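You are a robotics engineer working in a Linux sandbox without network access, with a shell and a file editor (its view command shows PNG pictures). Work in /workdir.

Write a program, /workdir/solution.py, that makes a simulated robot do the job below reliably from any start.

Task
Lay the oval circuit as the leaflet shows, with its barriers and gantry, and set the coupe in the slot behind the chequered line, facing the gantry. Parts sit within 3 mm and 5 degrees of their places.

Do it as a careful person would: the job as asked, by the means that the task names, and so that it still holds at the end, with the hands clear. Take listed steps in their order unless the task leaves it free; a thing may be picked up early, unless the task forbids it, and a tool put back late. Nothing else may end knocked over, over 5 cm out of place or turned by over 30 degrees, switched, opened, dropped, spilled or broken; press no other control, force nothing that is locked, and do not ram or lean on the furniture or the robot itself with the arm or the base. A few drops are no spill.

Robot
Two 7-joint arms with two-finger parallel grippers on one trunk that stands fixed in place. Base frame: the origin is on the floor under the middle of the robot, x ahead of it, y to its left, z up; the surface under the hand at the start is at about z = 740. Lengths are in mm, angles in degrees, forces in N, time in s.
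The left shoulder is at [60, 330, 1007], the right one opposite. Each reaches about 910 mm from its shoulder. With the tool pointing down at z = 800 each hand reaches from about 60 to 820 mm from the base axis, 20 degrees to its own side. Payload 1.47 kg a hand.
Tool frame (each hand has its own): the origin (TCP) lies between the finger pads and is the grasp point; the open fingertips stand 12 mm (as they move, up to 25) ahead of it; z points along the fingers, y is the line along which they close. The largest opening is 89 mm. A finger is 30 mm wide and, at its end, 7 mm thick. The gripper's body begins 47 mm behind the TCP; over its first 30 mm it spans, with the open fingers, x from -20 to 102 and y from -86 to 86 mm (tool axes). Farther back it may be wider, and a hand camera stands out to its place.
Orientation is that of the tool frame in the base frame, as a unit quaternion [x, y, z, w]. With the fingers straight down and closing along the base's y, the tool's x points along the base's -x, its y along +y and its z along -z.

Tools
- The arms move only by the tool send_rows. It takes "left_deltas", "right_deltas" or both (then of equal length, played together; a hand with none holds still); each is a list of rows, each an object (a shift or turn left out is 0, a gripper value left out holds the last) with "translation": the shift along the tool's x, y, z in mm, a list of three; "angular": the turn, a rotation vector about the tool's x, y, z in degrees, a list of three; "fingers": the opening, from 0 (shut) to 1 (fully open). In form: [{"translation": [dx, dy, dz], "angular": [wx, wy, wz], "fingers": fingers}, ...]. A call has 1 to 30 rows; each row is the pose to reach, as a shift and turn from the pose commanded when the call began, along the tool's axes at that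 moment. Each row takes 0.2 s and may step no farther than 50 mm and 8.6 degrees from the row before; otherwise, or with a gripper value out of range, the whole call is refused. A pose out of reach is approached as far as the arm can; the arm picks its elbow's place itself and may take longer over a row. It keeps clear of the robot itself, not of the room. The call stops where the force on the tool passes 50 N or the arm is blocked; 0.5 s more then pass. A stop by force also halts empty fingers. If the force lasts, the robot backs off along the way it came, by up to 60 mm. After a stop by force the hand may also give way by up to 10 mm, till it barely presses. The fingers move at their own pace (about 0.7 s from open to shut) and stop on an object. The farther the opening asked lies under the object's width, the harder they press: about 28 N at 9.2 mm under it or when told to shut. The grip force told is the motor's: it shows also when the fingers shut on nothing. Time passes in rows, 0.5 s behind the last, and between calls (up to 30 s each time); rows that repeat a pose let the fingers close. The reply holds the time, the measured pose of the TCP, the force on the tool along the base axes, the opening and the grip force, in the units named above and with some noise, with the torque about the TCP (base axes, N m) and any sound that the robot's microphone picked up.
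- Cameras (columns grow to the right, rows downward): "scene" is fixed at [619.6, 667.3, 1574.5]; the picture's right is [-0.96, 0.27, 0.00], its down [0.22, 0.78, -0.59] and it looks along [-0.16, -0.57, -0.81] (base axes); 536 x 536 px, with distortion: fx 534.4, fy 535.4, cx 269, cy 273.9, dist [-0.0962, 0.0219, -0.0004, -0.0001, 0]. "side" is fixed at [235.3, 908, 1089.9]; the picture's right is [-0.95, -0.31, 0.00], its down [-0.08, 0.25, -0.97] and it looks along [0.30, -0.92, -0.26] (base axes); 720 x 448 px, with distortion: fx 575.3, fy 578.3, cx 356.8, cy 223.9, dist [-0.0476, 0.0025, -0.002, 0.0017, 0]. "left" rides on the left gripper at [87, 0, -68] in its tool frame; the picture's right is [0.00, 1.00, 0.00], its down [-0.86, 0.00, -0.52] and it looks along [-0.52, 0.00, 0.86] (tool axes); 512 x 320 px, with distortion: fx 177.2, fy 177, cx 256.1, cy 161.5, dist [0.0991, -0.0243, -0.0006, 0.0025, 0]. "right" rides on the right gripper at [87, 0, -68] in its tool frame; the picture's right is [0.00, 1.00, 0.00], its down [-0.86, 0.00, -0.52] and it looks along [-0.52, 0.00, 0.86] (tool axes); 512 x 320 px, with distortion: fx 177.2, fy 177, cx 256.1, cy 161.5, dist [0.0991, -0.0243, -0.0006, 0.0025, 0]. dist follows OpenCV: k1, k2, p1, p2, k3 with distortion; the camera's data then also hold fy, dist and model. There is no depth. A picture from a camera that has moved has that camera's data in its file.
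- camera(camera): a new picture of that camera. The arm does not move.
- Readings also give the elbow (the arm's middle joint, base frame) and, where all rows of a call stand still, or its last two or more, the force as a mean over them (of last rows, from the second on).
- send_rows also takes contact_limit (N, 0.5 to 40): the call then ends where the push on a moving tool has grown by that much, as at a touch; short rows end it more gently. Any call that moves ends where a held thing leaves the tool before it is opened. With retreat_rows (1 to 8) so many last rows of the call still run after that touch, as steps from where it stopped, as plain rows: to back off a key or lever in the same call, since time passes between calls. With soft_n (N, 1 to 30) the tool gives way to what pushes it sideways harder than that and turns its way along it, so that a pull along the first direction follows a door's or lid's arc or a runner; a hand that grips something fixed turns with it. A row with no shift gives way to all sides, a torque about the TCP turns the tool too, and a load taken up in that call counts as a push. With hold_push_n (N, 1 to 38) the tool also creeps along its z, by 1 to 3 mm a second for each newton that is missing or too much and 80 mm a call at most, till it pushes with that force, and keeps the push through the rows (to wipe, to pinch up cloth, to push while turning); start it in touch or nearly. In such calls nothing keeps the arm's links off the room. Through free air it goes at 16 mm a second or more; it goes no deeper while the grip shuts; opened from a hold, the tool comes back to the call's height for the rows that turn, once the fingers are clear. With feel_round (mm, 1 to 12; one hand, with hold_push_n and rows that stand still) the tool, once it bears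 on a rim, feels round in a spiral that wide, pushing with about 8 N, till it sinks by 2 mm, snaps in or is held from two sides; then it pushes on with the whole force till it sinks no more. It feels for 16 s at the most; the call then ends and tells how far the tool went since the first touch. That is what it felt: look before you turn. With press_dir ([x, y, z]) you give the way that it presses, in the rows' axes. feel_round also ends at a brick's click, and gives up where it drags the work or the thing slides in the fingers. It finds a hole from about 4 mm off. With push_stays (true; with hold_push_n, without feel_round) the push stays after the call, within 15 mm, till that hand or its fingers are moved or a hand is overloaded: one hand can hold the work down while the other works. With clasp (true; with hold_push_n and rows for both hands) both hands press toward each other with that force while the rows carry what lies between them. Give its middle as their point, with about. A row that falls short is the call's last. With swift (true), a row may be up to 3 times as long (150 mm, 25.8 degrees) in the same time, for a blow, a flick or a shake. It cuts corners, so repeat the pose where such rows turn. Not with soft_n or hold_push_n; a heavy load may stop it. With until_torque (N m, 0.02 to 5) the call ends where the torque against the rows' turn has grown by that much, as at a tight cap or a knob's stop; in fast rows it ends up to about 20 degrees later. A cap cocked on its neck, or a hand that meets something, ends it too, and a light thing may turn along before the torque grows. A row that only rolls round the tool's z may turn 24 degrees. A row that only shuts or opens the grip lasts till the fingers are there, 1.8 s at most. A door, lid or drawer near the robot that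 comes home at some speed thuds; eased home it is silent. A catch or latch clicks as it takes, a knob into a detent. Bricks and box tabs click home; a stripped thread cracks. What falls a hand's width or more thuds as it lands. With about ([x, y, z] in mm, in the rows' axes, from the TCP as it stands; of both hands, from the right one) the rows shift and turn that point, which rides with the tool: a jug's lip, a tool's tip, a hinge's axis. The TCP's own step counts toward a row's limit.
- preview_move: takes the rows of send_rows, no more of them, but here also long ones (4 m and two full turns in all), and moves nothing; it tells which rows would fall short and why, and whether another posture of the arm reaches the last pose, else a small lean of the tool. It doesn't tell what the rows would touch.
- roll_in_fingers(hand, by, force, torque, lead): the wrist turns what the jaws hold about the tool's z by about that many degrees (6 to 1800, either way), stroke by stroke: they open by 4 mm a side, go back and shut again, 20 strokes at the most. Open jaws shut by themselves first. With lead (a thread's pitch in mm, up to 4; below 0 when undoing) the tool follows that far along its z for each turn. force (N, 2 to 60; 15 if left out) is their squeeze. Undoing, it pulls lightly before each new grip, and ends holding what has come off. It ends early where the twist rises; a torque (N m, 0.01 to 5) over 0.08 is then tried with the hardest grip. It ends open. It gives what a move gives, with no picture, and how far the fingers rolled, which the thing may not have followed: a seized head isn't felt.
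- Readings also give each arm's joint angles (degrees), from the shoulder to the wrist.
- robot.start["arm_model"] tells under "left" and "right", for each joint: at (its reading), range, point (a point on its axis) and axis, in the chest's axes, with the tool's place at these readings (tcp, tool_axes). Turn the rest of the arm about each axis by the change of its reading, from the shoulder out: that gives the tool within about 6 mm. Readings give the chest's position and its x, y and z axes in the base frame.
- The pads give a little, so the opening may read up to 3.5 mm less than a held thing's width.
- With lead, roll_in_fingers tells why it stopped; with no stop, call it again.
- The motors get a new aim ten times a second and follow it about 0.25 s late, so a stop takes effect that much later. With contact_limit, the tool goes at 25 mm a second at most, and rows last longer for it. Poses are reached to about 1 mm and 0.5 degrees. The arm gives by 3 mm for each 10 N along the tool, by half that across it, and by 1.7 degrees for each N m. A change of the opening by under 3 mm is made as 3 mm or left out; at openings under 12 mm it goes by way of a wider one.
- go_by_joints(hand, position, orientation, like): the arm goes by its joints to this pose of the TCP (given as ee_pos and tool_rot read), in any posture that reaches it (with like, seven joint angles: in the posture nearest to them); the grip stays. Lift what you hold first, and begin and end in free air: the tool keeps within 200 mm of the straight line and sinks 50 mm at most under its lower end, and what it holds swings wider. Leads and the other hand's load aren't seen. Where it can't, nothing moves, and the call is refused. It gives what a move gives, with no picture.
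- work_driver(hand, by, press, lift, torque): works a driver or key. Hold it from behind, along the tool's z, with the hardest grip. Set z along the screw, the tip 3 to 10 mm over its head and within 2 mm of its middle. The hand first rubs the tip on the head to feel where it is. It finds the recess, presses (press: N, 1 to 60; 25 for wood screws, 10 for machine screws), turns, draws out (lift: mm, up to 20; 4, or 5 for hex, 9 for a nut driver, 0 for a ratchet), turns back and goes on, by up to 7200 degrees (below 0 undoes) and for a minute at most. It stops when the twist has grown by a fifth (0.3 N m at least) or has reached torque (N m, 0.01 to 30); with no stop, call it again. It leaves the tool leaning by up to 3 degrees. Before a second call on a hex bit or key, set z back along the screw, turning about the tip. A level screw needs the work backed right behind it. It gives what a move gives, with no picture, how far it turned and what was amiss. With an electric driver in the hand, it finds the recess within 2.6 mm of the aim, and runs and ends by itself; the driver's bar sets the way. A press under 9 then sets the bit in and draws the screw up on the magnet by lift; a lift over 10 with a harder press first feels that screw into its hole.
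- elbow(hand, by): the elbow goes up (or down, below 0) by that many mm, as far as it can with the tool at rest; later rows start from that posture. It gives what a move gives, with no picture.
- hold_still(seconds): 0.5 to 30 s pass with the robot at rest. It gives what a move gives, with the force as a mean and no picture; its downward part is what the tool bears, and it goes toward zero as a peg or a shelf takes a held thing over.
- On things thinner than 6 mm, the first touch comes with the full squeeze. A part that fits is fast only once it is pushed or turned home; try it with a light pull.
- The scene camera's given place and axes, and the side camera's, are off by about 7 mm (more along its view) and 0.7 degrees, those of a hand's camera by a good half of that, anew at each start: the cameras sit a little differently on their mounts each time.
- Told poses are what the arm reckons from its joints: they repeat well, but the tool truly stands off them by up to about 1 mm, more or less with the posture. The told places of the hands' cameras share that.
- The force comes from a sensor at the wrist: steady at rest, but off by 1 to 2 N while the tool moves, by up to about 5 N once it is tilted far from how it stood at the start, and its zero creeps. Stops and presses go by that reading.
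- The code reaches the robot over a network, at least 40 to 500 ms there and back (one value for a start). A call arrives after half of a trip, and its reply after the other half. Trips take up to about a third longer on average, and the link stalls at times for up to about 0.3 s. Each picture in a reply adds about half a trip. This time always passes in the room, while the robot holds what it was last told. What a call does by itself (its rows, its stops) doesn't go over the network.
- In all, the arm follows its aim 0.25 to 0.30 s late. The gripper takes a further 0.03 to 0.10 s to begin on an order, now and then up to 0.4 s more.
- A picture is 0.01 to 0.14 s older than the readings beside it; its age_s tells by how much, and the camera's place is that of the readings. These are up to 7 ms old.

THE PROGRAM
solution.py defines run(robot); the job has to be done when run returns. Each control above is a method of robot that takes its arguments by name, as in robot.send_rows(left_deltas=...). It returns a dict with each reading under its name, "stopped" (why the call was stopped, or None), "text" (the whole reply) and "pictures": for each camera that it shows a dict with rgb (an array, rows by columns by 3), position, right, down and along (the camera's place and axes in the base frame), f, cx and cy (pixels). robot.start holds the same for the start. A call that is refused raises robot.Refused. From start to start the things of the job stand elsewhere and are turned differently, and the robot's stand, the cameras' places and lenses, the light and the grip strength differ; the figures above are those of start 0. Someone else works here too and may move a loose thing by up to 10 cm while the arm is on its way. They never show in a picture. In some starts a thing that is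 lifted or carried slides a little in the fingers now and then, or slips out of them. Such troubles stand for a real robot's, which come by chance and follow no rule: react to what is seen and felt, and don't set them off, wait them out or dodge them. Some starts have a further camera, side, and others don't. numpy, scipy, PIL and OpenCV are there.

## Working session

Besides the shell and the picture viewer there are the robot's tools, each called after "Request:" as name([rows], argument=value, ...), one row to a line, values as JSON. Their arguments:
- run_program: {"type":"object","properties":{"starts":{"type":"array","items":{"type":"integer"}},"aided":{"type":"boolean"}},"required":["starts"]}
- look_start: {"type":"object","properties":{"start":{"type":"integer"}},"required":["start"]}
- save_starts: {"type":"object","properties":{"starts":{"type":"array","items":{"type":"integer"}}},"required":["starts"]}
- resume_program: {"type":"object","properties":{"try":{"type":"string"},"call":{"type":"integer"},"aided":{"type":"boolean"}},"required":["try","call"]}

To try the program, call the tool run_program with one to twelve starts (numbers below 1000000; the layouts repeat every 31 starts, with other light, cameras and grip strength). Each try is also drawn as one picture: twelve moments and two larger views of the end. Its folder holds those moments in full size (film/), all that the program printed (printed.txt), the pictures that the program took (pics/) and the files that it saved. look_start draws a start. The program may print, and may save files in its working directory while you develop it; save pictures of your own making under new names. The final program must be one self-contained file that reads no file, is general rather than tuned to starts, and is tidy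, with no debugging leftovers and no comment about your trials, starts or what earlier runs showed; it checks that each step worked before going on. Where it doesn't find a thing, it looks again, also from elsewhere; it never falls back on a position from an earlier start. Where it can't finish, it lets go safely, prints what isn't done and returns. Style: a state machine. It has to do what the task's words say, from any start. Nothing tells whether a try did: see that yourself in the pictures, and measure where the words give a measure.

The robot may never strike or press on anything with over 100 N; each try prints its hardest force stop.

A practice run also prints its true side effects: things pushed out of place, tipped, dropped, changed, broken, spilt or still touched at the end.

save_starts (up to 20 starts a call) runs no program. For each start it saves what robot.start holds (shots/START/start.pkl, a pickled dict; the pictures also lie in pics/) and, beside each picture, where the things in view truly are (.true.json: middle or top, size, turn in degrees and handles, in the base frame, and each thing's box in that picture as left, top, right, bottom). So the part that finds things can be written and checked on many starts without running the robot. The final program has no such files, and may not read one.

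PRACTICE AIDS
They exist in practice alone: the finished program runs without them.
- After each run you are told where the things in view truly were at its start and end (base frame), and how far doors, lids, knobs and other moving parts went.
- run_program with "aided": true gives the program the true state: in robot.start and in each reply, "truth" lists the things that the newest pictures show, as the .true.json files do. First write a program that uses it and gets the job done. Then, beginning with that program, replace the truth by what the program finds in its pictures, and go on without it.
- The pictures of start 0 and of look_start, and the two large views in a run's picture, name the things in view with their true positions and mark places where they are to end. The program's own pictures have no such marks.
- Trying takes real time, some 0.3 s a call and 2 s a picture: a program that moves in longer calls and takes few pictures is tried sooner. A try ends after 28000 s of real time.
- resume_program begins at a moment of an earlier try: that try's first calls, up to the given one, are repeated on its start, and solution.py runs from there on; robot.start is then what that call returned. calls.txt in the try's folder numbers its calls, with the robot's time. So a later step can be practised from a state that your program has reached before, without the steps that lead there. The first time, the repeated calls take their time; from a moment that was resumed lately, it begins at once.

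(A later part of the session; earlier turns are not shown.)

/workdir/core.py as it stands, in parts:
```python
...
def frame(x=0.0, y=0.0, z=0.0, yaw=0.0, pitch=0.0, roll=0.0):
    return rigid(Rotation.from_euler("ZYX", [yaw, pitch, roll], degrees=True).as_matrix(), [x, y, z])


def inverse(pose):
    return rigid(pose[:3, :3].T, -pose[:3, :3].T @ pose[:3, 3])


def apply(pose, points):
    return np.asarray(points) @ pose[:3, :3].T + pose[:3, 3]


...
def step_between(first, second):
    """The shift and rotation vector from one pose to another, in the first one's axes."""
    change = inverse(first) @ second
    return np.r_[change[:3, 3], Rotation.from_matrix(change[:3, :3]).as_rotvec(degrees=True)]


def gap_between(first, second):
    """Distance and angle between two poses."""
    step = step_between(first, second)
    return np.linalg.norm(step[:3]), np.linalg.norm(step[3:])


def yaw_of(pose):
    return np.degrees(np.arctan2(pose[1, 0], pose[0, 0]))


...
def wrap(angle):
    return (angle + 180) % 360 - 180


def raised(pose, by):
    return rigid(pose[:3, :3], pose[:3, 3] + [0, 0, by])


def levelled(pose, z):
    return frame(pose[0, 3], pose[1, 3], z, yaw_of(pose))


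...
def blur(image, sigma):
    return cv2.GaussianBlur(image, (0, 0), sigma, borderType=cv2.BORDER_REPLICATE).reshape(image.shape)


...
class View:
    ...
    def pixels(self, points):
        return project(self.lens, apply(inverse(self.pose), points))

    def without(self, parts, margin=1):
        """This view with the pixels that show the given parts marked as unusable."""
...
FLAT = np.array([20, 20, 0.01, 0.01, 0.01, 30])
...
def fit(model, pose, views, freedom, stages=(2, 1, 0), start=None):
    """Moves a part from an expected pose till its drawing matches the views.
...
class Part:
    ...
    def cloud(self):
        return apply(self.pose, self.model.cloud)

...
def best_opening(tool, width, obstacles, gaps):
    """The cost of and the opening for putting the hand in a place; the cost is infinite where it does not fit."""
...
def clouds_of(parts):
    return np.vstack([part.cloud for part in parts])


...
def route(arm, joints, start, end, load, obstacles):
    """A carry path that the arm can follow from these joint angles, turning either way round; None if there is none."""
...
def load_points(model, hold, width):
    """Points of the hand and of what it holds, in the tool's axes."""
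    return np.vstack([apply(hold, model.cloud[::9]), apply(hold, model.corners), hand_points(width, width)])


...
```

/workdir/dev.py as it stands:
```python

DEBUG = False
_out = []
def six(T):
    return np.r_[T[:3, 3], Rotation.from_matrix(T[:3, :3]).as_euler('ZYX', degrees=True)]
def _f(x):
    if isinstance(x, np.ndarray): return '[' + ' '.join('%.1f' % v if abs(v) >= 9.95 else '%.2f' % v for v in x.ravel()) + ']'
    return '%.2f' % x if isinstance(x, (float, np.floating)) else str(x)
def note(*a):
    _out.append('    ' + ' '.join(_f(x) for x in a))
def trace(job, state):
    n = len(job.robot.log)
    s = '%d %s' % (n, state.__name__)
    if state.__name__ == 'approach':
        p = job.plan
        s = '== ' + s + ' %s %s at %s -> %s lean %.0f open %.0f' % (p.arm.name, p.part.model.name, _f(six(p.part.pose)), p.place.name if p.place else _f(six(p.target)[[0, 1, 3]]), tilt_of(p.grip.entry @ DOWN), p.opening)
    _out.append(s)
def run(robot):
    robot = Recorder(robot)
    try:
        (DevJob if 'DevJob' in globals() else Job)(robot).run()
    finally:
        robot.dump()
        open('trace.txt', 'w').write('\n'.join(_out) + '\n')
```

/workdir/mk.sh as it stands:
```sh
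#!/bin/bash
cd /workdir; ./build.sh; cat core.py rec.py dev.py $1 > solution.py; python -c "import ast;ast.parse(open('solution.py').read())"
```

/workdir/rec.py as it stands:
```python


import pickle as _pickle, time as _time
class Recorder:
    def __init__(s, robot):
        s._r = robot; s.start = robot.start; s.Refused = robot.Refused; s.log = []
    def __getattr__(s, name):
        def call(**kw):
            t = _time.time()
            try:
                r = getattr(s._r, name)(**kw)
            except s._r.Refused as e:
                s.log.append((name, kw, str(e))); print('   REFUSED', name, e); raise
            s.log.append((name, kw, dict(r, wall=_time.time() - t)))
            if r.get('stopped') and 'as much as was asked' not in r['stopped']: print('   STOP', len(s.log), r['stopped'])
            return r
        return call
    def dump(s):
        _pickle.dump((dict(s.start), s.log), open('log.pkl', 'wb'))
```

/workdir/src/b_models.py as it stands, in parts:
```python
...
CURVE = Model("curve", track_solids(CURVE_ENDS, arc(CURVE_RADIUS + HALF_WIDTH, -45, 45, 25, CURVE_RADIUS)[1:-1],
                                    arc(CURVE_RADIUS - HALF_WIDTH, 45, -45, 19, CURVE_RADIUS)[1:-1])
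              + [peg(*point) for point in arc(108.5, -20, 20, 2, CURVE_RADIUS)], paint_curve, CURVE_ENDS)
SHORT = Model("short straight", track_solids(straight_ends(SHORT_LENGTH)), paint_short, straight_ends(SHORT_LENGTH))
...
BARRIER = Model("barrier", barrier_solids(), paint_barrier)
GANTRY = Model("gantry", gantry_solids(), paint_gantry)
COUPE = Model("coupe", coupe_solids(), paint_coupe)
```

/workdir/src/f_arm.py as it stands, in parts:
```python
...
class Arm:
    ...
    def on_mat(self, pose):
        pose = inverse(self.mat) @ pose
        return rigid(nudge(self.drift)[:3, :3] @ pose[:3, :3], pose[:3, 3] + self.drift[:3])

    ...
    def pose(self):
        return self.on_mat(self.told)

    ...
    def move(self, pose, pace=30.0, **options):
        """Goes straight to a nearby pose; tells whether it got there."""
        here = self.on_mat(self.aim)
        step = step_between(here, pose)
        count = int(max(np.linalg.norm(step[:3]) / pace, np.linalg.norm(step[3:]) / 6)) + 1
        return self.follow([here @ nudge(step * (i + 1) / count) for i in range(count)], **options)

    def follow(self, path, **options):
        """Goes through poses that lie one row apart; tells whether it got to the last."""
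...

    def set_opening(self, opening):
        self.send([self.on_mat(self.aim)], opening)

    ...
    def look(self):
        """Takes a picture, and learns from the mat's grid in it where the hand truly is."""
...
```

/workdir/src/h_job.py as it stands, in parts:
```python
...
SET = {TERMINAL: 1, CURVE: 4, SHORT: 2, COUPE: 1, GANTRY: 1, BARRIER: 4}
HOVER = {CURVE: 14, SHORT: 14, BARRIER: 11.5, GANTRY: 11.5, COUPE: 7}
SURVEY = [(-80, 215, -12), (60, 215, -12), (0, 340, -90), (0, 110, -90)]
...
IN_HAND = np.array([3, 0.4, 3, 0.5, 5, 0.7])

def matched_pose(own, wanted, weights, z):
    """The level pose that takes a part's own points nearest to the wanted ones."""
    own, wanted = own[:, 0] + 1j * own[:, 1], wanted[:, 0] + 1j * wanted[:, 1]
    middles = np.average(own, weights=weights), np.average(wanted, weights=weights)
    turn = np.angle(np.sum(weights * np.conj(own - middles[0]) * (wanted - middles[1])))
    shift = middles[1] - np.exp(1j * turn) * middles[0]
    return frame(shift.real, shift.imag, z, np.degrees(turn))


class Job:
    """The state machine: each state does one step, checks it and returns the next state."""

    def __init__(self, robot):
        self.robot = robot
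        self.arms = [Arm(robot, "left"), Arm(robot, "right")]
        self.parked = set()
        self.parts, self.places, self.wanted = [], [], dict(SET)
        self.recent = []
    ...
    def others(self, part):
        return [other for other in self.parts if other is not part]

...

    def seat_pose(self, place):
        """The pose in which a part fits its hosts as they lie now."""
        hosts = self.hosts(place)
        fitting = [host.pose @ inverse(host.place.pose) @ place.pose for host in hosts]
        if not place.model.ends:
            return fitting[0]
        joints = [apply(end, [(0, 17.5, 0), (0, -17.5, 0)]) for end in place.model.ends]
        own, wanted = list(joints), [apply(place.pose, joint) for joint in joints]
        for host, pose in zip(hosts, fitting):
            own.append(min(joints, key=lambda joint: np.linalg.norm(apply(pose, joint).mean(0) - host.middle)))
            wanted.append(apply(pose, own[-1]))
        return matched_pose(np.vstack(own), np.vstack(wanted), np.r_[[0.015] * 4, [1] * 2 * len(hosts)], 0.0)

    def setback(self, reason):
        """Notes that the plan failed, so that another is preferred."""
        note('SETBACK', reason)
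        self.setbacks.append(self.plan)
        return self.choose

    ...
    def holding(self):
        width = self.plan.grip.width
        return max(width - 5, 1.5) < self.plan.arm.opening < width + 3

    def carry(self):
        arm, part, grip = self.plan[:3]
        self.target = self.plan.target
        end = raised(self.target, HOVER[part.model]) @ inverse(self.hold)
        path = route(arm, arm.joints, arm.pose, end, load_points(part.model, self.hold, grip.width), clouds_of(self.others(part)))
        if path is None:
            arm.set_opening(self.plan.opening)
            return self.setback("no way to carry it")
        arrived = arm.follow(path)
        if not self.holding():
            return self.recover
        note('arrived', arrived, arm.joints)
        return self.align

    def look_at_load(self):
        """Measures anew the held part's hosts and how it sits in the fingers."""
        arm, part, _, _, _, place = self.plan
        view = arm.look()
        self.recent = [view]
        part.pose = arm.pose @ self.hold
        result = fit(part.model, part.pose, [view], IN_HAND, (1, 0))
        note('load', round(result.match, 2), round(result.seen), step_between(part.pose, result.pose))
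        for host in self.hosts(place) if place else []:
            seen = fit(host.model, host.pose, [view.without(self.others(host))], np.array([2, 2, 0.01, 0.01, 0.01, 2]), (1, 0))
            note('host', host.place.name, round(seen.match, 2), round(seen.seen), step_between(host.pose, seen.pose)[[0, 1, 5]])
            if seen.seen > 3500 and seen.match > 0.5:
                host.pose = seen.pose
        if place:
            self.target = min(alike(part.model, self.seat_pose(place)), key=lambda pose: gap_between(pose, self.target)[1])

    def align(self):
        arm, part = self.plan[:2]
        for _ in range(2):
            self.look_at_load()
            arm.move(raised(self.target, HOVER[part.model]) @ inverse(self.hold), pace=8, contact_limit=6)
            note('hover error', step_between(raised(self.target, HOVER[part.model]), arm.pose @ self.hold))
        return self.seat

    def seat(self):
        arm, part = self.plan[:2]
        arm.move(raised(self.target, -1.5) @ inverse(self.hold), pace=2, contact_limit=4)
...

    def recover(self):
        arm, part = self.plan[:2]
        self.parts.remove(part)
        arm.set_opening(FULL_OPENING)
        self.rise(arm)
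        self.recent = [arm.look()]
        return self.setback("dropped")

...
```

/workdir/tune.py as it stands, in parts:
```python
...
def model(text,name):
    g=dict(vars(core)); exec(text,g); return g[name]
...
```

```bash
cd /workdir && grep -E 'TRY|seat \[|check [0-9]|SETBACK|==|host' runs/011_start7/trace.txt | cut -c1-125 | head -100
```

```text
== 18 approach right curve at [-48.8 -98.9 0.00 105.6 -0.01 -0.00] -> far right curve lean 0 open 76
    host terminal track 0.84 12489 [0.02 0.11 -0.00]
    host terminal track 0.84 15704 [0.02 -0.02 0.01]
    TRY far right curve (1, 0) [0.62 0.39 0.11] [0.41 0.17 10.0] [-0.20 -0.30 -0.30] True
    TRY far right curve (-1, 0) [-0.23 -0.04 0.11] [-0.16 -0.25 0.43] [-0.30 0.10 0.20] True
    TRY far right curve (0, 1) [0.27 1.59 0.11] [0.87 0.85 9.73] [-0.20 -0.60 0.00] True
    TRY far right curve (0, -1) [-0.68 -0.79 -0.04] [-0.46 -0.72 0.34] [0.10 -0.10 0.20] True
    host terminal track 0.00 0 [0.00 0.00 0.00]
    TRY far right curve (2, 0) [2.12 -0.10 -0.08] [2.47 -0.17 10.9] [-0.30 -0.70 0.50] True
    TRY far right curve (-2, 0) [-2.98 0.19 -0.08] [-1.66 -0.26 10.5] [0.70 0.10 -0.20] True
    TRY far right curve (0, 2) [-0.78 2.67 0.43] [0.04 2.06 10.6] [-0.30 -0.60 0.20] True
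    TRY far right curve (0, -2) [-0.53 -1.85 -0.30] [0.42 -2.03 10.8] [-0.20 -0.50 0.60] True
    host terminal track 0.00 0 [0.00 0.00 0.00]
    TRY far right curve (1.4, 1.4) [0.05 2.11 -0.13] [1.26 1.76 9.86] [-0.20 -0.30 0.10] True
    TRY far right curve (-1.4, -1.4) [-2.21 -1.14 -0.13] [-1.92 -0.71 -0.24] [-1.60 -0.30 1.70] True
    host terminal track 0.00 0 [0.00 0.00 0.00]
    host terminal track 0.84 15634 [1.50 -0.47 -0.21]
    seat [0.60 -0.59 0.53 0.03 0.02 0.04] [-0.50 -0.40 0.50] stopped in row 8 (right hand):
    check 0.92 [0.58 -0.60 0.01 0.01 -0.00 -0.06] [-0.99 -1.00 -0.31]
== 71 approach left curve at [-48.8 110.4 -0.00 116.7 -0.00 0.00] -> far left curve lean 0 open 76
    host terminal track 0.57 11985 [-0.04 0.12 0.09]
    host terminal track 0.56 15701 [-0.03 0.04 0.03]
    seat [-0.60 -0.14 0.28 0.00 -0.10 0.17] [-0.30 0.20 1.20] stopped in row 8 (left hand): 
    check 0.88 [-0.46 -0.00 0.00 -0.00 -0.00 0.32] [-1.49 0.83 0.06]
== 90 approach right curve at [-103.8 -425.9 -0.06 -115.3 -0.02 -0.01] -> near right curve lean 0 open 76
    host far right curve 0.91 19666 [-0.09 0.04 0.06]
    host far right curve 0.90 21375 [-0.01 0.03 0.01]
    seat [0.25 -0.02 -0.98 0.06 0.12 -0.20] [-0.10 -0.10 -0.10] stopped in row 8 (right hand):
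    check 0.90 [0.07 0.60 0.01 0.00 0.00 -0.54] [0.59 -0.03 -0.86]
== 109 approach left curve at [-112.9 364.6 0.02 88.4 -0.02 0.01] -> near left curve lean 0 open 76
    host far left curve 0.88 19024 [0.08 -0.04 0.16]
    host far left curve 0.88 20791 [-0.07 0.01 -0.02]
    seat [-0.35 0.42 0.23 0.24 -0.05 0.21] [-0.40 0.50 0.70] stopped in row 8 (left hand): 
    check 0.90 [-0.41 -0.21 0.00 0.00 -0.00 0.23] [0.49 1.12 0.05]
== 129 approach right short straight at [45.3 -248.9 -0.00 2.05 -0.00 0.00] -> right short straight lean 0 open 74
    host near right curve 0.89 16120 [-0.00 0.02 0.10]
    host near right curve 0.88 20466 [-0.02 -0.05 -0.01]
    seat [0.41 -0.60 0.39 -0.02 -0.06 -0.07] [0.20 0.30 0.40] stopped in row 8 (right hand):
    check 0.88 [0.43 -0.80 0.01 0.00 -0.00 -0.05] [-0.32 2.18 179.5]
== 150 approach left short straight at [5.22 327.4 0.01 20.9 0.00 0.00] -> left short straight lean 0 open 74
    host near left curve 0.85 10323 [-0.05 0.13 -0.07]
    host right short straight 0.00 0 [0.00 0.00 0.00]
    host near left curve 0.85 19084 [-0.04 -0.01 -0.03]
    host right short straight 0.87 908 [0.39 -0.17 0.33]
    TRY left short straight (1, 0) [0.50 -0.32 -0.09] [0.70 -0.20 9.74] [-0.20 -0.10 0.80] True
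    TRY left short straight (-1, 0) [-0.49 0.10 -0.09] [-1.10 -0.46 9.74] [-0.20 -0.20 0.60] True
    TRY left short straight (0, 1) [0.04 1.29 -0.09] [0.03 1.09 9.84] [-0.40 0.00 0.70] True
    TRY left short straight (0, -1) [0.80 -0.33 -0.09] [-0.11 -1.01 9.64] [-0.40 0.20 0.30] True
    host near left curve 0.85 19125 [-0.04 0.03 0.15]
    host right short straight 0.87 908 [1.92 -0.06 -0.23]
    TRY left short straight (2, 0) [2.41 -0.34 0.23] [2.34 -0.47 10.1] [-0.50 0.20 0.50] True
    TRY left short straight (-2, 0) [-1.71 0.44 0.23] [-1.70 0.94 9.92] [-0.10 0.00 0.20] True
    TRY left short straight (0, 2) [-0.58 1.99 -0.26] [-0.72 1.63 10.0] [-0.40 0.30 0.90] True
    TRY left short straight (0, -2) [0.98 -1.81 0.23] [0.37 -2.17 10.3] [-0.40 0.30 0.40] True
    host near left curve 0.85 19317 [0.09 0.02 0.03]
    host right short straight 0.88 911 [2.25 -0.13 0.01]
    TRY left short straight (1.4, 1.4) [1.57 1.67 -0.30] [1.57 1.57 10.1] [-0.40 0.30 0.10] True
    TRY left short straight (-1.4, -1.4) [-1.59 -1.14 0.19] [-2.20 -1.62 10.3] [-0.70 -0.10 1.00] True
    host near left curve 0.85 18911 [0.08 0.21 0.17]
    host right short straight 0.87 836 [2.31 -0.02 0.39]
    host near left curve 0.85 19120 [-0.02 0.04 -0.02]
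    host right short straight 0.88 955 [0.79 -0.07 -0.16]
    seat [0.13 -0.05 10.0 -0.25 -0.15 -0.15] [0.10 0.40 0.60] stopped in row 5 (left hand): 
    check 0.52 [3.97 0.06 -0.00 0.00 -0.00 -0.19] [-3.36 1.58 -179.2]
== 205 approach right barrier at [120.9 -151.5 -0.00 -58.8 -0.00 0.00] -> far right barrier lean 0 open 21
== 215 approach right barrier at [132.8 -334.9 0.00 -90.0 -0.00 0.00] -> far right barrier lean 0 open 21
== 230 approach right barrier at [132.8 -334.9 0.00 -90.0 -0.00 0.00] -> far right barrier lean 0 open 21
    host far right curve 0.89 7378 [0.50 -0.21 0.22]
    host far right curve 0.88 8530 [0.03 -0.05 0.03]
    seat [0.47 -0.26 0.06 0.13 -0.04 0.04] [-0.60 0.40 2.60] None
    check 0.87 [0.43 -0.36 0.00 0.00 -0.00 0.12] [-0.12 -1.54 0.14]
== 249 approach left barrier at [60.9 122.6 31.3 122.7 -6.88 -82.3] -> far left barrier lean 25 open 21
== 255 approach left barrier at [-179.3 152.9 0.00 101.8 0.00 0.00] -> far left barrier lean 0 open 21
== 258 approach left barrier at [133.2 190.3 -0.00 -89.9 0.00 0.00] -> far left barrier lean 0 open 21
    host far left curve 0.87 6782 [0.13 -0.13 -0.28]
    host far left curve 0.86 7165 [0.03 0.04 0.12]
    TRY far left barrier (1, 0) [0.58 -0.40 -0.00] [0.65 -0.29 -0.05] [-0.70 0.40 3.20] False
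    TRY far left barrier (-1, 0) [-1.26 0.78 -0.11] [-1.42 -0.02 8.04] [0.00 -0.20 0.50] True
    TRY far left barrier (0, 1) [0.03 1.11 -0.11] [0.02 1.34 8.05] [0.00 0.30 0.70] True
    TRY far left barrier (0, -1) [0.44 -0.92 0.40] [0.38 -0.85 -0.05] [-0.40 -0.10 0.50] True
    host far left curve 0.86 7363 [0.72 -0.44 -0.00]
    TRY far left barrier (2, 0) [1.89 -0.26 -0.18] [1.59 -0.03 7.85] [0.20 0.10 0.50] True
    TRY far left barrier (-2, 0) [-1.90 -0.34 -0.18] [-2.32 -0.48 8.05] [0.00 0.10 0.40] True
    TRY far left barrier (0, 2) [0.31 2.23 -0.18] [-0.06 2.07 8.14] [0.30 0.10 0.60] True
    TRY far left barrier (0, -2) [1.14 -1.81 0.33] [0.01 -2.10 8.04] [-0.20 0.20 0.80] True
    host far left curve 0.86 7630 [0.07 -0.01 0.01]
    TRY far left barrier (1.4, 1.4) [1.42 1.74 -0.20] [0.91 1.58 8.36] [0.10 0.40 0.60] True
    TRY far left barrier (-1.4, -1.4) [-0.70 -1.65 -0.20] [-1.01 -1.88 8.26] [-0.30 0.20 0.90] True
    host far left curve 0.86 7482 [0.02 -0.00 0.00]
    host far left curve 0.86 7443 [-0.01 0.03 -0.05]
    seat [0.20 0.24 -0.14 -0.13 0.10 0.37] [-0.10 0.50 2.00] None
    check 0.90 [0.61 0.40 0.00 -0.00 -0.00 0.42] [0.10 0.68 0.41]
== 312 approach left barrier at [154.9 405.6 -5.26 -158.5 0.61 -3.28] -> near right barrier lean 13 open 21
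== 315 approach left barrier at [146.6 396.9 0.00 -157.8 -0.00 -0.00] -> near right barrier lean 0 open 21
    host near right curve 0.86 4916 [-0.22 0.25 -0.28]
    host near right curve 0.84 7208 [0.03 0.03 0.00]
    seat [0.34 0.47 -0.35 -0.14 0.05 0.13] [-0.70 0.40 3.10] None
    check 0.81 [0.25 -0.39 0.00 0.00 -0.00 0.06] [0.10 -0.18 -0.99]
```

```bash
cd /workdir && python - <<'E'
s=open('src/f_arm.py').read()
s=s.replace('''    def set_opening(self, opening):''','''    def lower(self, by, **options):
        return self.move(raised(self.on_mat(self.aim), -by), **options)

    def settle(self, pose, point=(0, 0, 0), **options):
        """Goes to a pose, and steps sideways till a point of the tool is as near to its place as the arm's steps allow."""
        self.move(pose, **options)
        for _ in range(2):
            miss = (apply(pose, point) - apply(self.pose, point))[:2]
            if self.stopped or np.linalg.norm(miss) < 0.6:
                break
            self.move(frame(*miss * 0.75) @ self.on_mat(self.aim), **options)

    def set_opening(self, opening):''')
open('src/f_arm.py','w').write(s)
s=open('src/h_job.py').read()
old=s[s.index("    def seat_pose(self"):s.index("    def setback(")]
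new='''    def joints(self, place):
        """For each host of a place: the point of the part that meets it, and the part's pose that fits there."""
        joints = []
        for host in self.hosts(place):
            points = [end[:3, 3] for end in place.model.ends] or [np.zeros(3)]
            point = min(points, key=lambda point: np.linalg.norm(apply(place.pose, point) - host.middle))
            fitting = host.pose @ inverse(host.place.pose) @ place.pose
            if place.model.ends:
                turn = np.clip(wrap(yaw_of(place.pose) - yaw_of(fitting)), -0.4, 0.4)
                fitting = fitting @ about(point, frame(yaw=turn))
            joints.append(Joint(point, fitting))
        return joints

'''
s=s.replace(old,new)
old=s[s.index("def matched_pose"):s.index("class Job")]
new='''Joint = namedtuple("Joint", "point pose")


def about(point, turn):
    return frame(*point) @ turn @ inverse(frame(*point))


class Pecks:
    """Where to try a joint next, given where it did not go in."""

    def __init__(self):
        self.grid = np.stack(np.meshgrid(*[np.arange(-3, 3.1, 0.25)] * 2, indexing="ij"), -1)
        self.belief = 1 / (1 + (self.grid ** 2).sum(-1) / 0.8) ** 2.5

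    def next(self):
        return self.grid.reshape(-1, 2)[cv2.blur(self.belief, (5, 5), borderType=cv2.BORDER_CONSTANT).argmax()]

    def failed(self, aimed, landed):
        for spot, factor in ((landed, 0.1), (aimed, 0.5)):
            self.belief[np.linalg.norm(self.grid - spot, axis=-1) < 0.7] *= factor


'''
s=s.replace(old,new)
s=s.replace("HOVER = {CURVE: 14, SHORT: 14, BARRIER: 11.5, GANTRY: 11.5, COUPE: 7}","RIM = {CURVE: 10.0, SHORT: 10.0, BARRIER: 8.0, GANTRY: 8.0, COUPE: 3.0}\nHOVER = 4.0")
old=s[s.index("    def carry(self)"):s.index("    def recover(")]
new='''    def carry(self):
        arm, part, grip, _, target, place = self.plan
        if place and gap_between(target, place.pose)[1] > 90:
            self.hold, target = self.hold @ frame(yaw=180), place.pose
        self.target = target
        end = raised(target, RIM[part.model] + HOVER) @ inverse(self.hold)
        path = route(arm, arm.joints, arm.pose, end, load_points(part.model, self.hold, grip.width), clouds_of(self.others(part)))
        if path is None:
            arm.set_opening(self.plan.opening)
            return self.setback("no way to carry it")
        arrived = arm.follow(path)
        if not self.holding():
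            return self.recover
        note('arrived', arrived, arm.joints)
        return self.seat if place else self.set_down

    def look_at_load(self):
        """Measures anew the held part's hosts and how it sits in the fingers."""
        arm, part, _, _, _, place = self.plan
        view = arm.look()
        self.recent = [view]
        part.pose = arm.pose @ self.hold
        result = fit(part.model, part.pose, [view], IN_HAND, (1, 0))
        points = part.model.cloud[::7]
        note('load', round(result.match, 2), round(result.seen), step_between(part.pose, result.pose), 'px', np.linalg.norm(view.pixels(apply(result.pose, points)) - view.pixels(apply(part.pose, points)), axis=1).mean())
        for host in self.hosts(place) if place else []:
            seen = fit(host.model, host.pose, [view.without(self.others(host))], np.array([2, 2, 0.01, 0.01, 0.01, 2]), (1, 0))
            note('host', host.place.name, round(seen.match, 2), round(seen.seen), step_between(host.pose, seen.pose)[[0, 1, 5]])
            if seen.seen > 3500 and seen.match > 0.5:
                host.pose = seen.pose

    def load_at(self, point):
        return apply(self.plan.arm.pose @ self.hold, point)

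    def peck(self, pose, point, clear, depth):
        """Tries spots round a pose of the held part, from clear above it, till its point sinks to that depth under it."""
        arm, pecks, wanted = self.plan.arm, Pecks(), apply(pose, point)
        for _ in range(8):
            offset = pecks.next()
            arm.settle(frame(*offset, clear) @ pose @ inverse(self.hold), apply(self.hold, point), pace=4)
            before = self.load_at(point) - wanted
            arm.lower(self.load_at(point)[2] - wanted[2] + depth, pace=1.5, contact_limit=3)
            miss = self.load_at(point) - wanted
            note('peck', offset, before, miss, bool(arm.stopped))
            if not self.holding():
                return False
            if miss[2] < -depth / 2:
                return True
            pecks.failed(offset, miss[:2])
            arm.lower(miss[2] - clear)
        return False

    def seat(self):
        arm, part, _, _, _, place = self.plan
        rim = RIM[part.model]
        self.look_at_load()
        arm.move(raised(self.joints(place)[0].pose, rim + HOVER) @ inverse(self.hold), pace=8, contact_limit=6)
        for _ in range(2):
            self.look_at_load()
            joints = self.joints(place)
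            if len(joints) == 1:
                entered = self.peck(raised(joints[0].pose, rim), joints[0].point, 2.5, 3.0)
            else:
                first, last = sorted(joints, key=lambda joint: apply(self.hold, joint.point)[0])
                lean = frame(pitch=3.5 * np.sign(first.point[0]))
                entered = self.peck(raised(first.pose, rim) @ about(first.point, lean), first.point, 2.5, 2.4)
                entered = entered and self.peck(raised(last.pose, rim) @ about(last.point, lean), last.point, 1.7, 2.4)
            if entered:
                break
            arm.move(raised(joints[0].pose, rim + HOVER) @ inverse(self.hold), pace=4)
        here = arm.on_mat(arm.aim) @ self.hold
        arm.move(levelled(here, min(here[2, 3], place.pose[2, 3] + 6.5)) @ inverse(self.hold), pace=2, contact_limit=5)
        if part.model.ends:
            arm.settle(raised(place.pose, 2.0) @ inverse(self.hold), pace=1.5, contact_limit=8)
        arm.lower(self.load_at(np.zeros(3))[2] - place.pose[2, 3] + 1.5, pace=1.2, contact_limit=3)
        note('seat', step_between(place.pose, arm.pose @ self.hold), arm.force, bool(arm.stopped))
        return self.release

    def set_down(self):
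        arm = self.plan.arm
        self.look_at_load()
        arm.move(raised(self.target, 8) @ inverse(self.hold), pace=8, contact_limit=6)
        arm.move(raised(self.target, -1.5) @ inverse(self.hold), pace=1.5, contact_limit=3)
        return self.release

    def release(self):
        arm, part, grip = self.plan[:3]
        part.pose = arm.pose @ self.hold
        obstacles = clouds_of(self.others(part))
        arm.set_opening(best_opening(arm.pose, grip.width, obstacles, (7, 3))[1])
        arm.move(arm.on_mat(arm.aim) @ frame(z=-32), pace=12)
        return self.check

    def check(self):
        arm, part, _, _, _, place = self.plan
        view = arm.look()
        self.recent = [view]
        hosts = self.hosts(place) if place else []
        clear = view.without([other for other in self.others(part) if part.model.ends or other not in hosts])
        result = fit(part.model, levelled(part.pose, self.target[2, 3]), [clear], FLAT, (1, 0))
        note('check', round(result.match, 2), step_between(part.pose, result.pose), step_between(self.target, result.pose)[[0, 1, 5]])
        part.pose, part.place = result.pose, place
        for host in hosts:
            seen = fit(host.model, host.pose, [view.without(self.others(host))], np.array([2, 2, 0.01, 0.01, 0.01, 2]), (1, 0))
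            note('host', host.place.name, round(seen.match, 2), round(seen.seen), step_between(host.pose, seen.pose)[[0, 1, 5]], step_between(host.place.pose, seen.pose)[[0, 1, 5]])
            if seen.seen > 3500 and seen.match > 0.5:
                host.pose = seen.pose
        return self.choose

'''
s=s.replace(old,new)
open('src/h_job.py','w').write(s)
s=open('dev.py').read()
s=s.replace("def run(robot):","""_searches = []
_search = search
def search(model, count, views, known):
    found = _search(model, count, views, known)
    vs = [copy.copy(v) for v in views]
    for v in vs: v.arm = None
    _searches.append((model.name, count, [dict(v.__dict__, image=np.float16(v.image)) for v in vs] if len(vs) < 3 else None, [(p.model.name, p.pose) for p in known], [p.pose for p in found]))
    if len(vs) < 3 or len(found) < count: note('search', model.name, count, *[six(p.pose) for p in found])
    return found
def run(robot):""")
s=s.replace("        robot.dump()\n","        robot.dump()\n        _pickle.dump(_searches, open('searches.pkl', 'wb'))\n")
open('dev.py','w').write(s)
E
./mk.sh
```

```text
(no output)
```

Request:
run_program(starts=[7,2])

```text
start 7: the program ran to its end; ended at 674 s after 312 calls; force stops 0; side effects: none; picture: runs/012_start7/film.png
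truly, at the start (base frame, mm): curved track piece middle [445.0, -356.0, 755.0], turned -115.0 degrees; crash barrier middle [667.0, -72.0, 754.0], turned -59.0 degrees; curved track piece middle [417.0, 440.0, 755.0], turned 88.0 degrees; crash barrier middle [680.0, 265.0, 754.0], turned -90.0 degrees; curved track piece middle [481.0, -26.0, 755.0], turned 106.0 degrees; crash barrier middle [681.0, -260.0, 754.0], turned -90.0 degrees; curved track piece middle [482.0, 182.0, 755.0], turned 117.0 degrees; crash barrier middle [689.0, 465.0, 754.0], turned -158.0 degrees; short track piece middle [545.0, 402.0, 751.0], turned -159.0 degrees; short track piece middle [585.0, -174.0, 751.0], turned -178.0 degrees; start gantry middle [615.0, 440.0, 774.0], turned 0.0 degrees; racing coupe middle [615.0, -291.0, 759.0], turned -90.0 degrees; circuit work board middle [540.0, 75.0, 745.0], turned -90.0 degrees; terminal track middle [632.0, 75.0, 758.0], turned -90.0 degrees
truly, at the end (base frame, mm): curved track piece middle [478.0, -44.0, 755.0], turned -45.0 degrees; crash barrier middle [605.0, -64.0, 764.0], turned 45.0 degrees; curved track piece middle [476.0, 193.0, 755.0], turned -135.0 degrees; crash barrier middle [605.0, 215.0, 764.0], turned 135.0 degrees; curved track piece middle [584.0, -42.0, 755.0], turned 45.0 degrees; crash barrier middle [456.0, -65.0, 764.0], turned -45.0 degrees; curved track piece middle [582.0, 194.0, 755.0], turned 135.0 degrees; crash barrier middle [689.0, 465.0, 754.0], turned -158.0 degrees; short track piece middle [445.0, 107.0, 751.0], turned -90.0 degrees; short track piece middle [445.0, 42.0, 751.0], turned -90.0 degrees; start gantry middle [615.0, 440.0, 774.0], turned 0.0 degrees; racing coupe middle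 [615.0, -291.0, 759.0], turned -90.0 degrees
Not done: near left barrier
Not done: gantry
Not done: coupe

start 2: the program ran to its end; ended at 520 s after 322 calls; force stops 0; side effects: none; picture: runs/012_start2/film.png
truly, at the start (base frame, mm): curved track piece middle [453.0, -147.0, 755.0], turned 134.0 degrees; crash barrier middle [669.0, -67.0, 754.0], turned 89.0 degrees; curved track piece middle [387.0, 399.0, 755.0], turned 87.0 degrees; crash barrier middle [681.0, 265.0, 754.0], turned -90.0 degrees; curved track piece middle [441.0, 47.0, 755.0], turned -78.0 degrees; crash barrier middle [669.0, -322.0, 754.0], turned 91.0 degrees; curved track piece middle [532.0, 260.0, 755.0], turned 87.0 degrees; crash barrier middle [682.0, 480.0, 754.0], turned 127.0 degrees; short track piece middle [538.0, 422.0, 751.0], turned -19.0 degrees; short track piece middle [596.0, -93.0, 751.0], turned 174.0 degrees; start gantry middle [615.0, 440.0, 774.0], turned 0.0 degrees; racing coupe middle [602.0, -341.0, 757.0], turned 50.0 degrees; circuit work board middle [540.0, 75.0, 745.0], turned -90.0 degrees; terminal track middle [632.0, 75.0, 758.0], turned -90.0 degrees
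truly, at the end (base frame, mm): curved track piece middle [584.0, -42.0, 755.0], turned 45.0 degrees; crash barrier middle [455.0, -65.0, 764.0], turned -45.0 degrees; curved track piece middle [477.0, 193.0, 755.0], turned -135.0 degrees; crash barrier middle [523.0, 232.0, 764.0], turned -94.0 degrees; curved track piece middle [477.0, -44.0, 755.0], turned -45.0 degrees; crash barrier middle [605.0, -65.0, 764.0], turned 45.0 degrees; curved track piece middle [584.0, 194.0, 755.0], turned 135.0 degrees; crash barrier middle [606.0, 214.0, 764.0], turned 135.0 degrees; short track piece middle [445.0, 107.0, 751.0], turned -90.0 degrees; short track piece middle [445.0, 42.0, 751.0], turned -90.0 degrees; start gantry middle [615.0, 440.0, 774.0], turned 0.0 degrees; racing coupe middle [602.0, -341.0, 757.0], turned 51.0 degrees
   STOP 67 stopped in row 6 (left hand): the held thing left the tool; the commanded pose is now the measured one
   STOP 229 stopped in row 6 (left hand): the held thing left the tool; the commanded pose is now the measured one
   STOP 241 stopped in row 20 (left hand): the held thing left the tool; the commanded pose is now the measured one
   STOP 308 stopped in row 18 (left hand): the held thing left the tool; the commanded pose is now the measured one
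Not done: near left barrier
Not done: gantry
Not done: coupe
```

```bash
cd /workdir && ls && wc -l src/* && cat build.sh mk.sh dev.py rec.py
```

```text
an1.py
base2.py
base_explore.py
build.sh
cal.py
cal5.pkl
cal7.pkl
cal7.py
core.py
d1.py
dev.py
dv.py
ex1.py
ex2.py
ex3.py
geo.py
kin.py
leaf.py
m1.py
m2.py
m3.py
mk.sh
mont.py
off.py
p1.py
pics
rec.py
ruler.py
runs
shots
solution.py
src
start0
survey.pkl
t1.py
t2.py
t3.py
tab.py
tune.py
v
   68 src/a_geometry.py
  209 src/b_models.py
  192 src/c_vision.py
  125 src/d_mat.py
  145 src/e_finding.py
  212 src/f_arm.py
  281 src/g_planning.py
  346 src/h_job.py
 1578 total
#!/bin/bash
cd /workdir; cat src/[a-y]_*.py > core.py
#!/bin/bash
cd /workdir; ./build.sh; cat core.py rec.py dev.py $1 > solution.py; python -c "import ast;ast.parse(open('solution.py').read())"

DEBUG = False
_out = []
def six(T):
    return np.r_[T[:3, 3], Rotation.from_matrix(T[:3, :3]).as_euler('ZYX', degrees=True)]
def _f(x):
    if isinstance(x, np.ndarray): return '[' + ' '.join('%.1f' % v if abs(v) >= 9.95 else '%.2f' % v for v in x.ravel()) + ']'
    return '%.2f' % x if isinstance(x, (float, np.floating)) else str(x)
def note(*a):
    _out.append('    ' + ' '.join(_f(x) for x in a))
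def trace(job, state):
    n = len(job.robot.log)
    s = '%d %s' % (n, state.__name__)
    if state.__name__ == 'approach':
        p = job.plan
        s = '== ' + s + ' %s %s at %s -> %s lean %.0f open %.0f' % (p.arm.name, p.part.model.name, _f(six(p.part.pose)), p.place.name if p.place else _f(six(p.target)[[0, 1, 3]]), tilt_of(p.grip.entry @ DOWN), p.opening)
    _out.append(s)
_searches = []
_search = search
def search(model, count, views, known):
    found = _search(model, count, views, known)
    vs = [copy.copy(v) for v in views]
    for v in vs: v.arm = None
    _searches.append((model.name, count, [dict(v.__dict__, image=np.float16(v.image)) for v in vs] if len(vs) < 3 else None, [(p.model.name, p.pose) for p in known], [p.pose for p in found]))
    if len(vs) < 3 or len(found) < count: note('search', model.name, count, *[six(p.pose) for p in found])
    return found
def run(robot):
    robot = Recorder(robot)
    try:
        (DevJob if 'DevJob' in globals() else Job)(robot).run()
    finally:
        robot.dump()
        _pickle.dump(_searches, open('searches.pkl', 'wb'))
        open('trace.txt', 'w').write('\n'.join(_out) + '\n')


import pickle as _pickle, time as _time
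class Recorder:
    def __init__(s, robot):
        s._r = robot; s.start = robot.start; s.Refused = robot.Refused; s.log = []
    def __getattr__(s, name):
        def call(**kw):
            t = _time.time()
            try:
                r = getattr(s._r, name)(**kw)
            except s._r.Refused as e:
                s.log.append((name, kw, str(e))); print('   REFUSED', name, e); raise
            s.log.append((name, kw, dict(r, wall=_time.time() - t)))
            if r.get('stopped') and 'as much as was asked' not in r['stopped']: print('   STOP', len(s.log), r['stopped'])
            return r
        return call
    def dump(s):
        _pickle.dump((dict(s.start), s.log), open('log.pkl', 'wb'))
```

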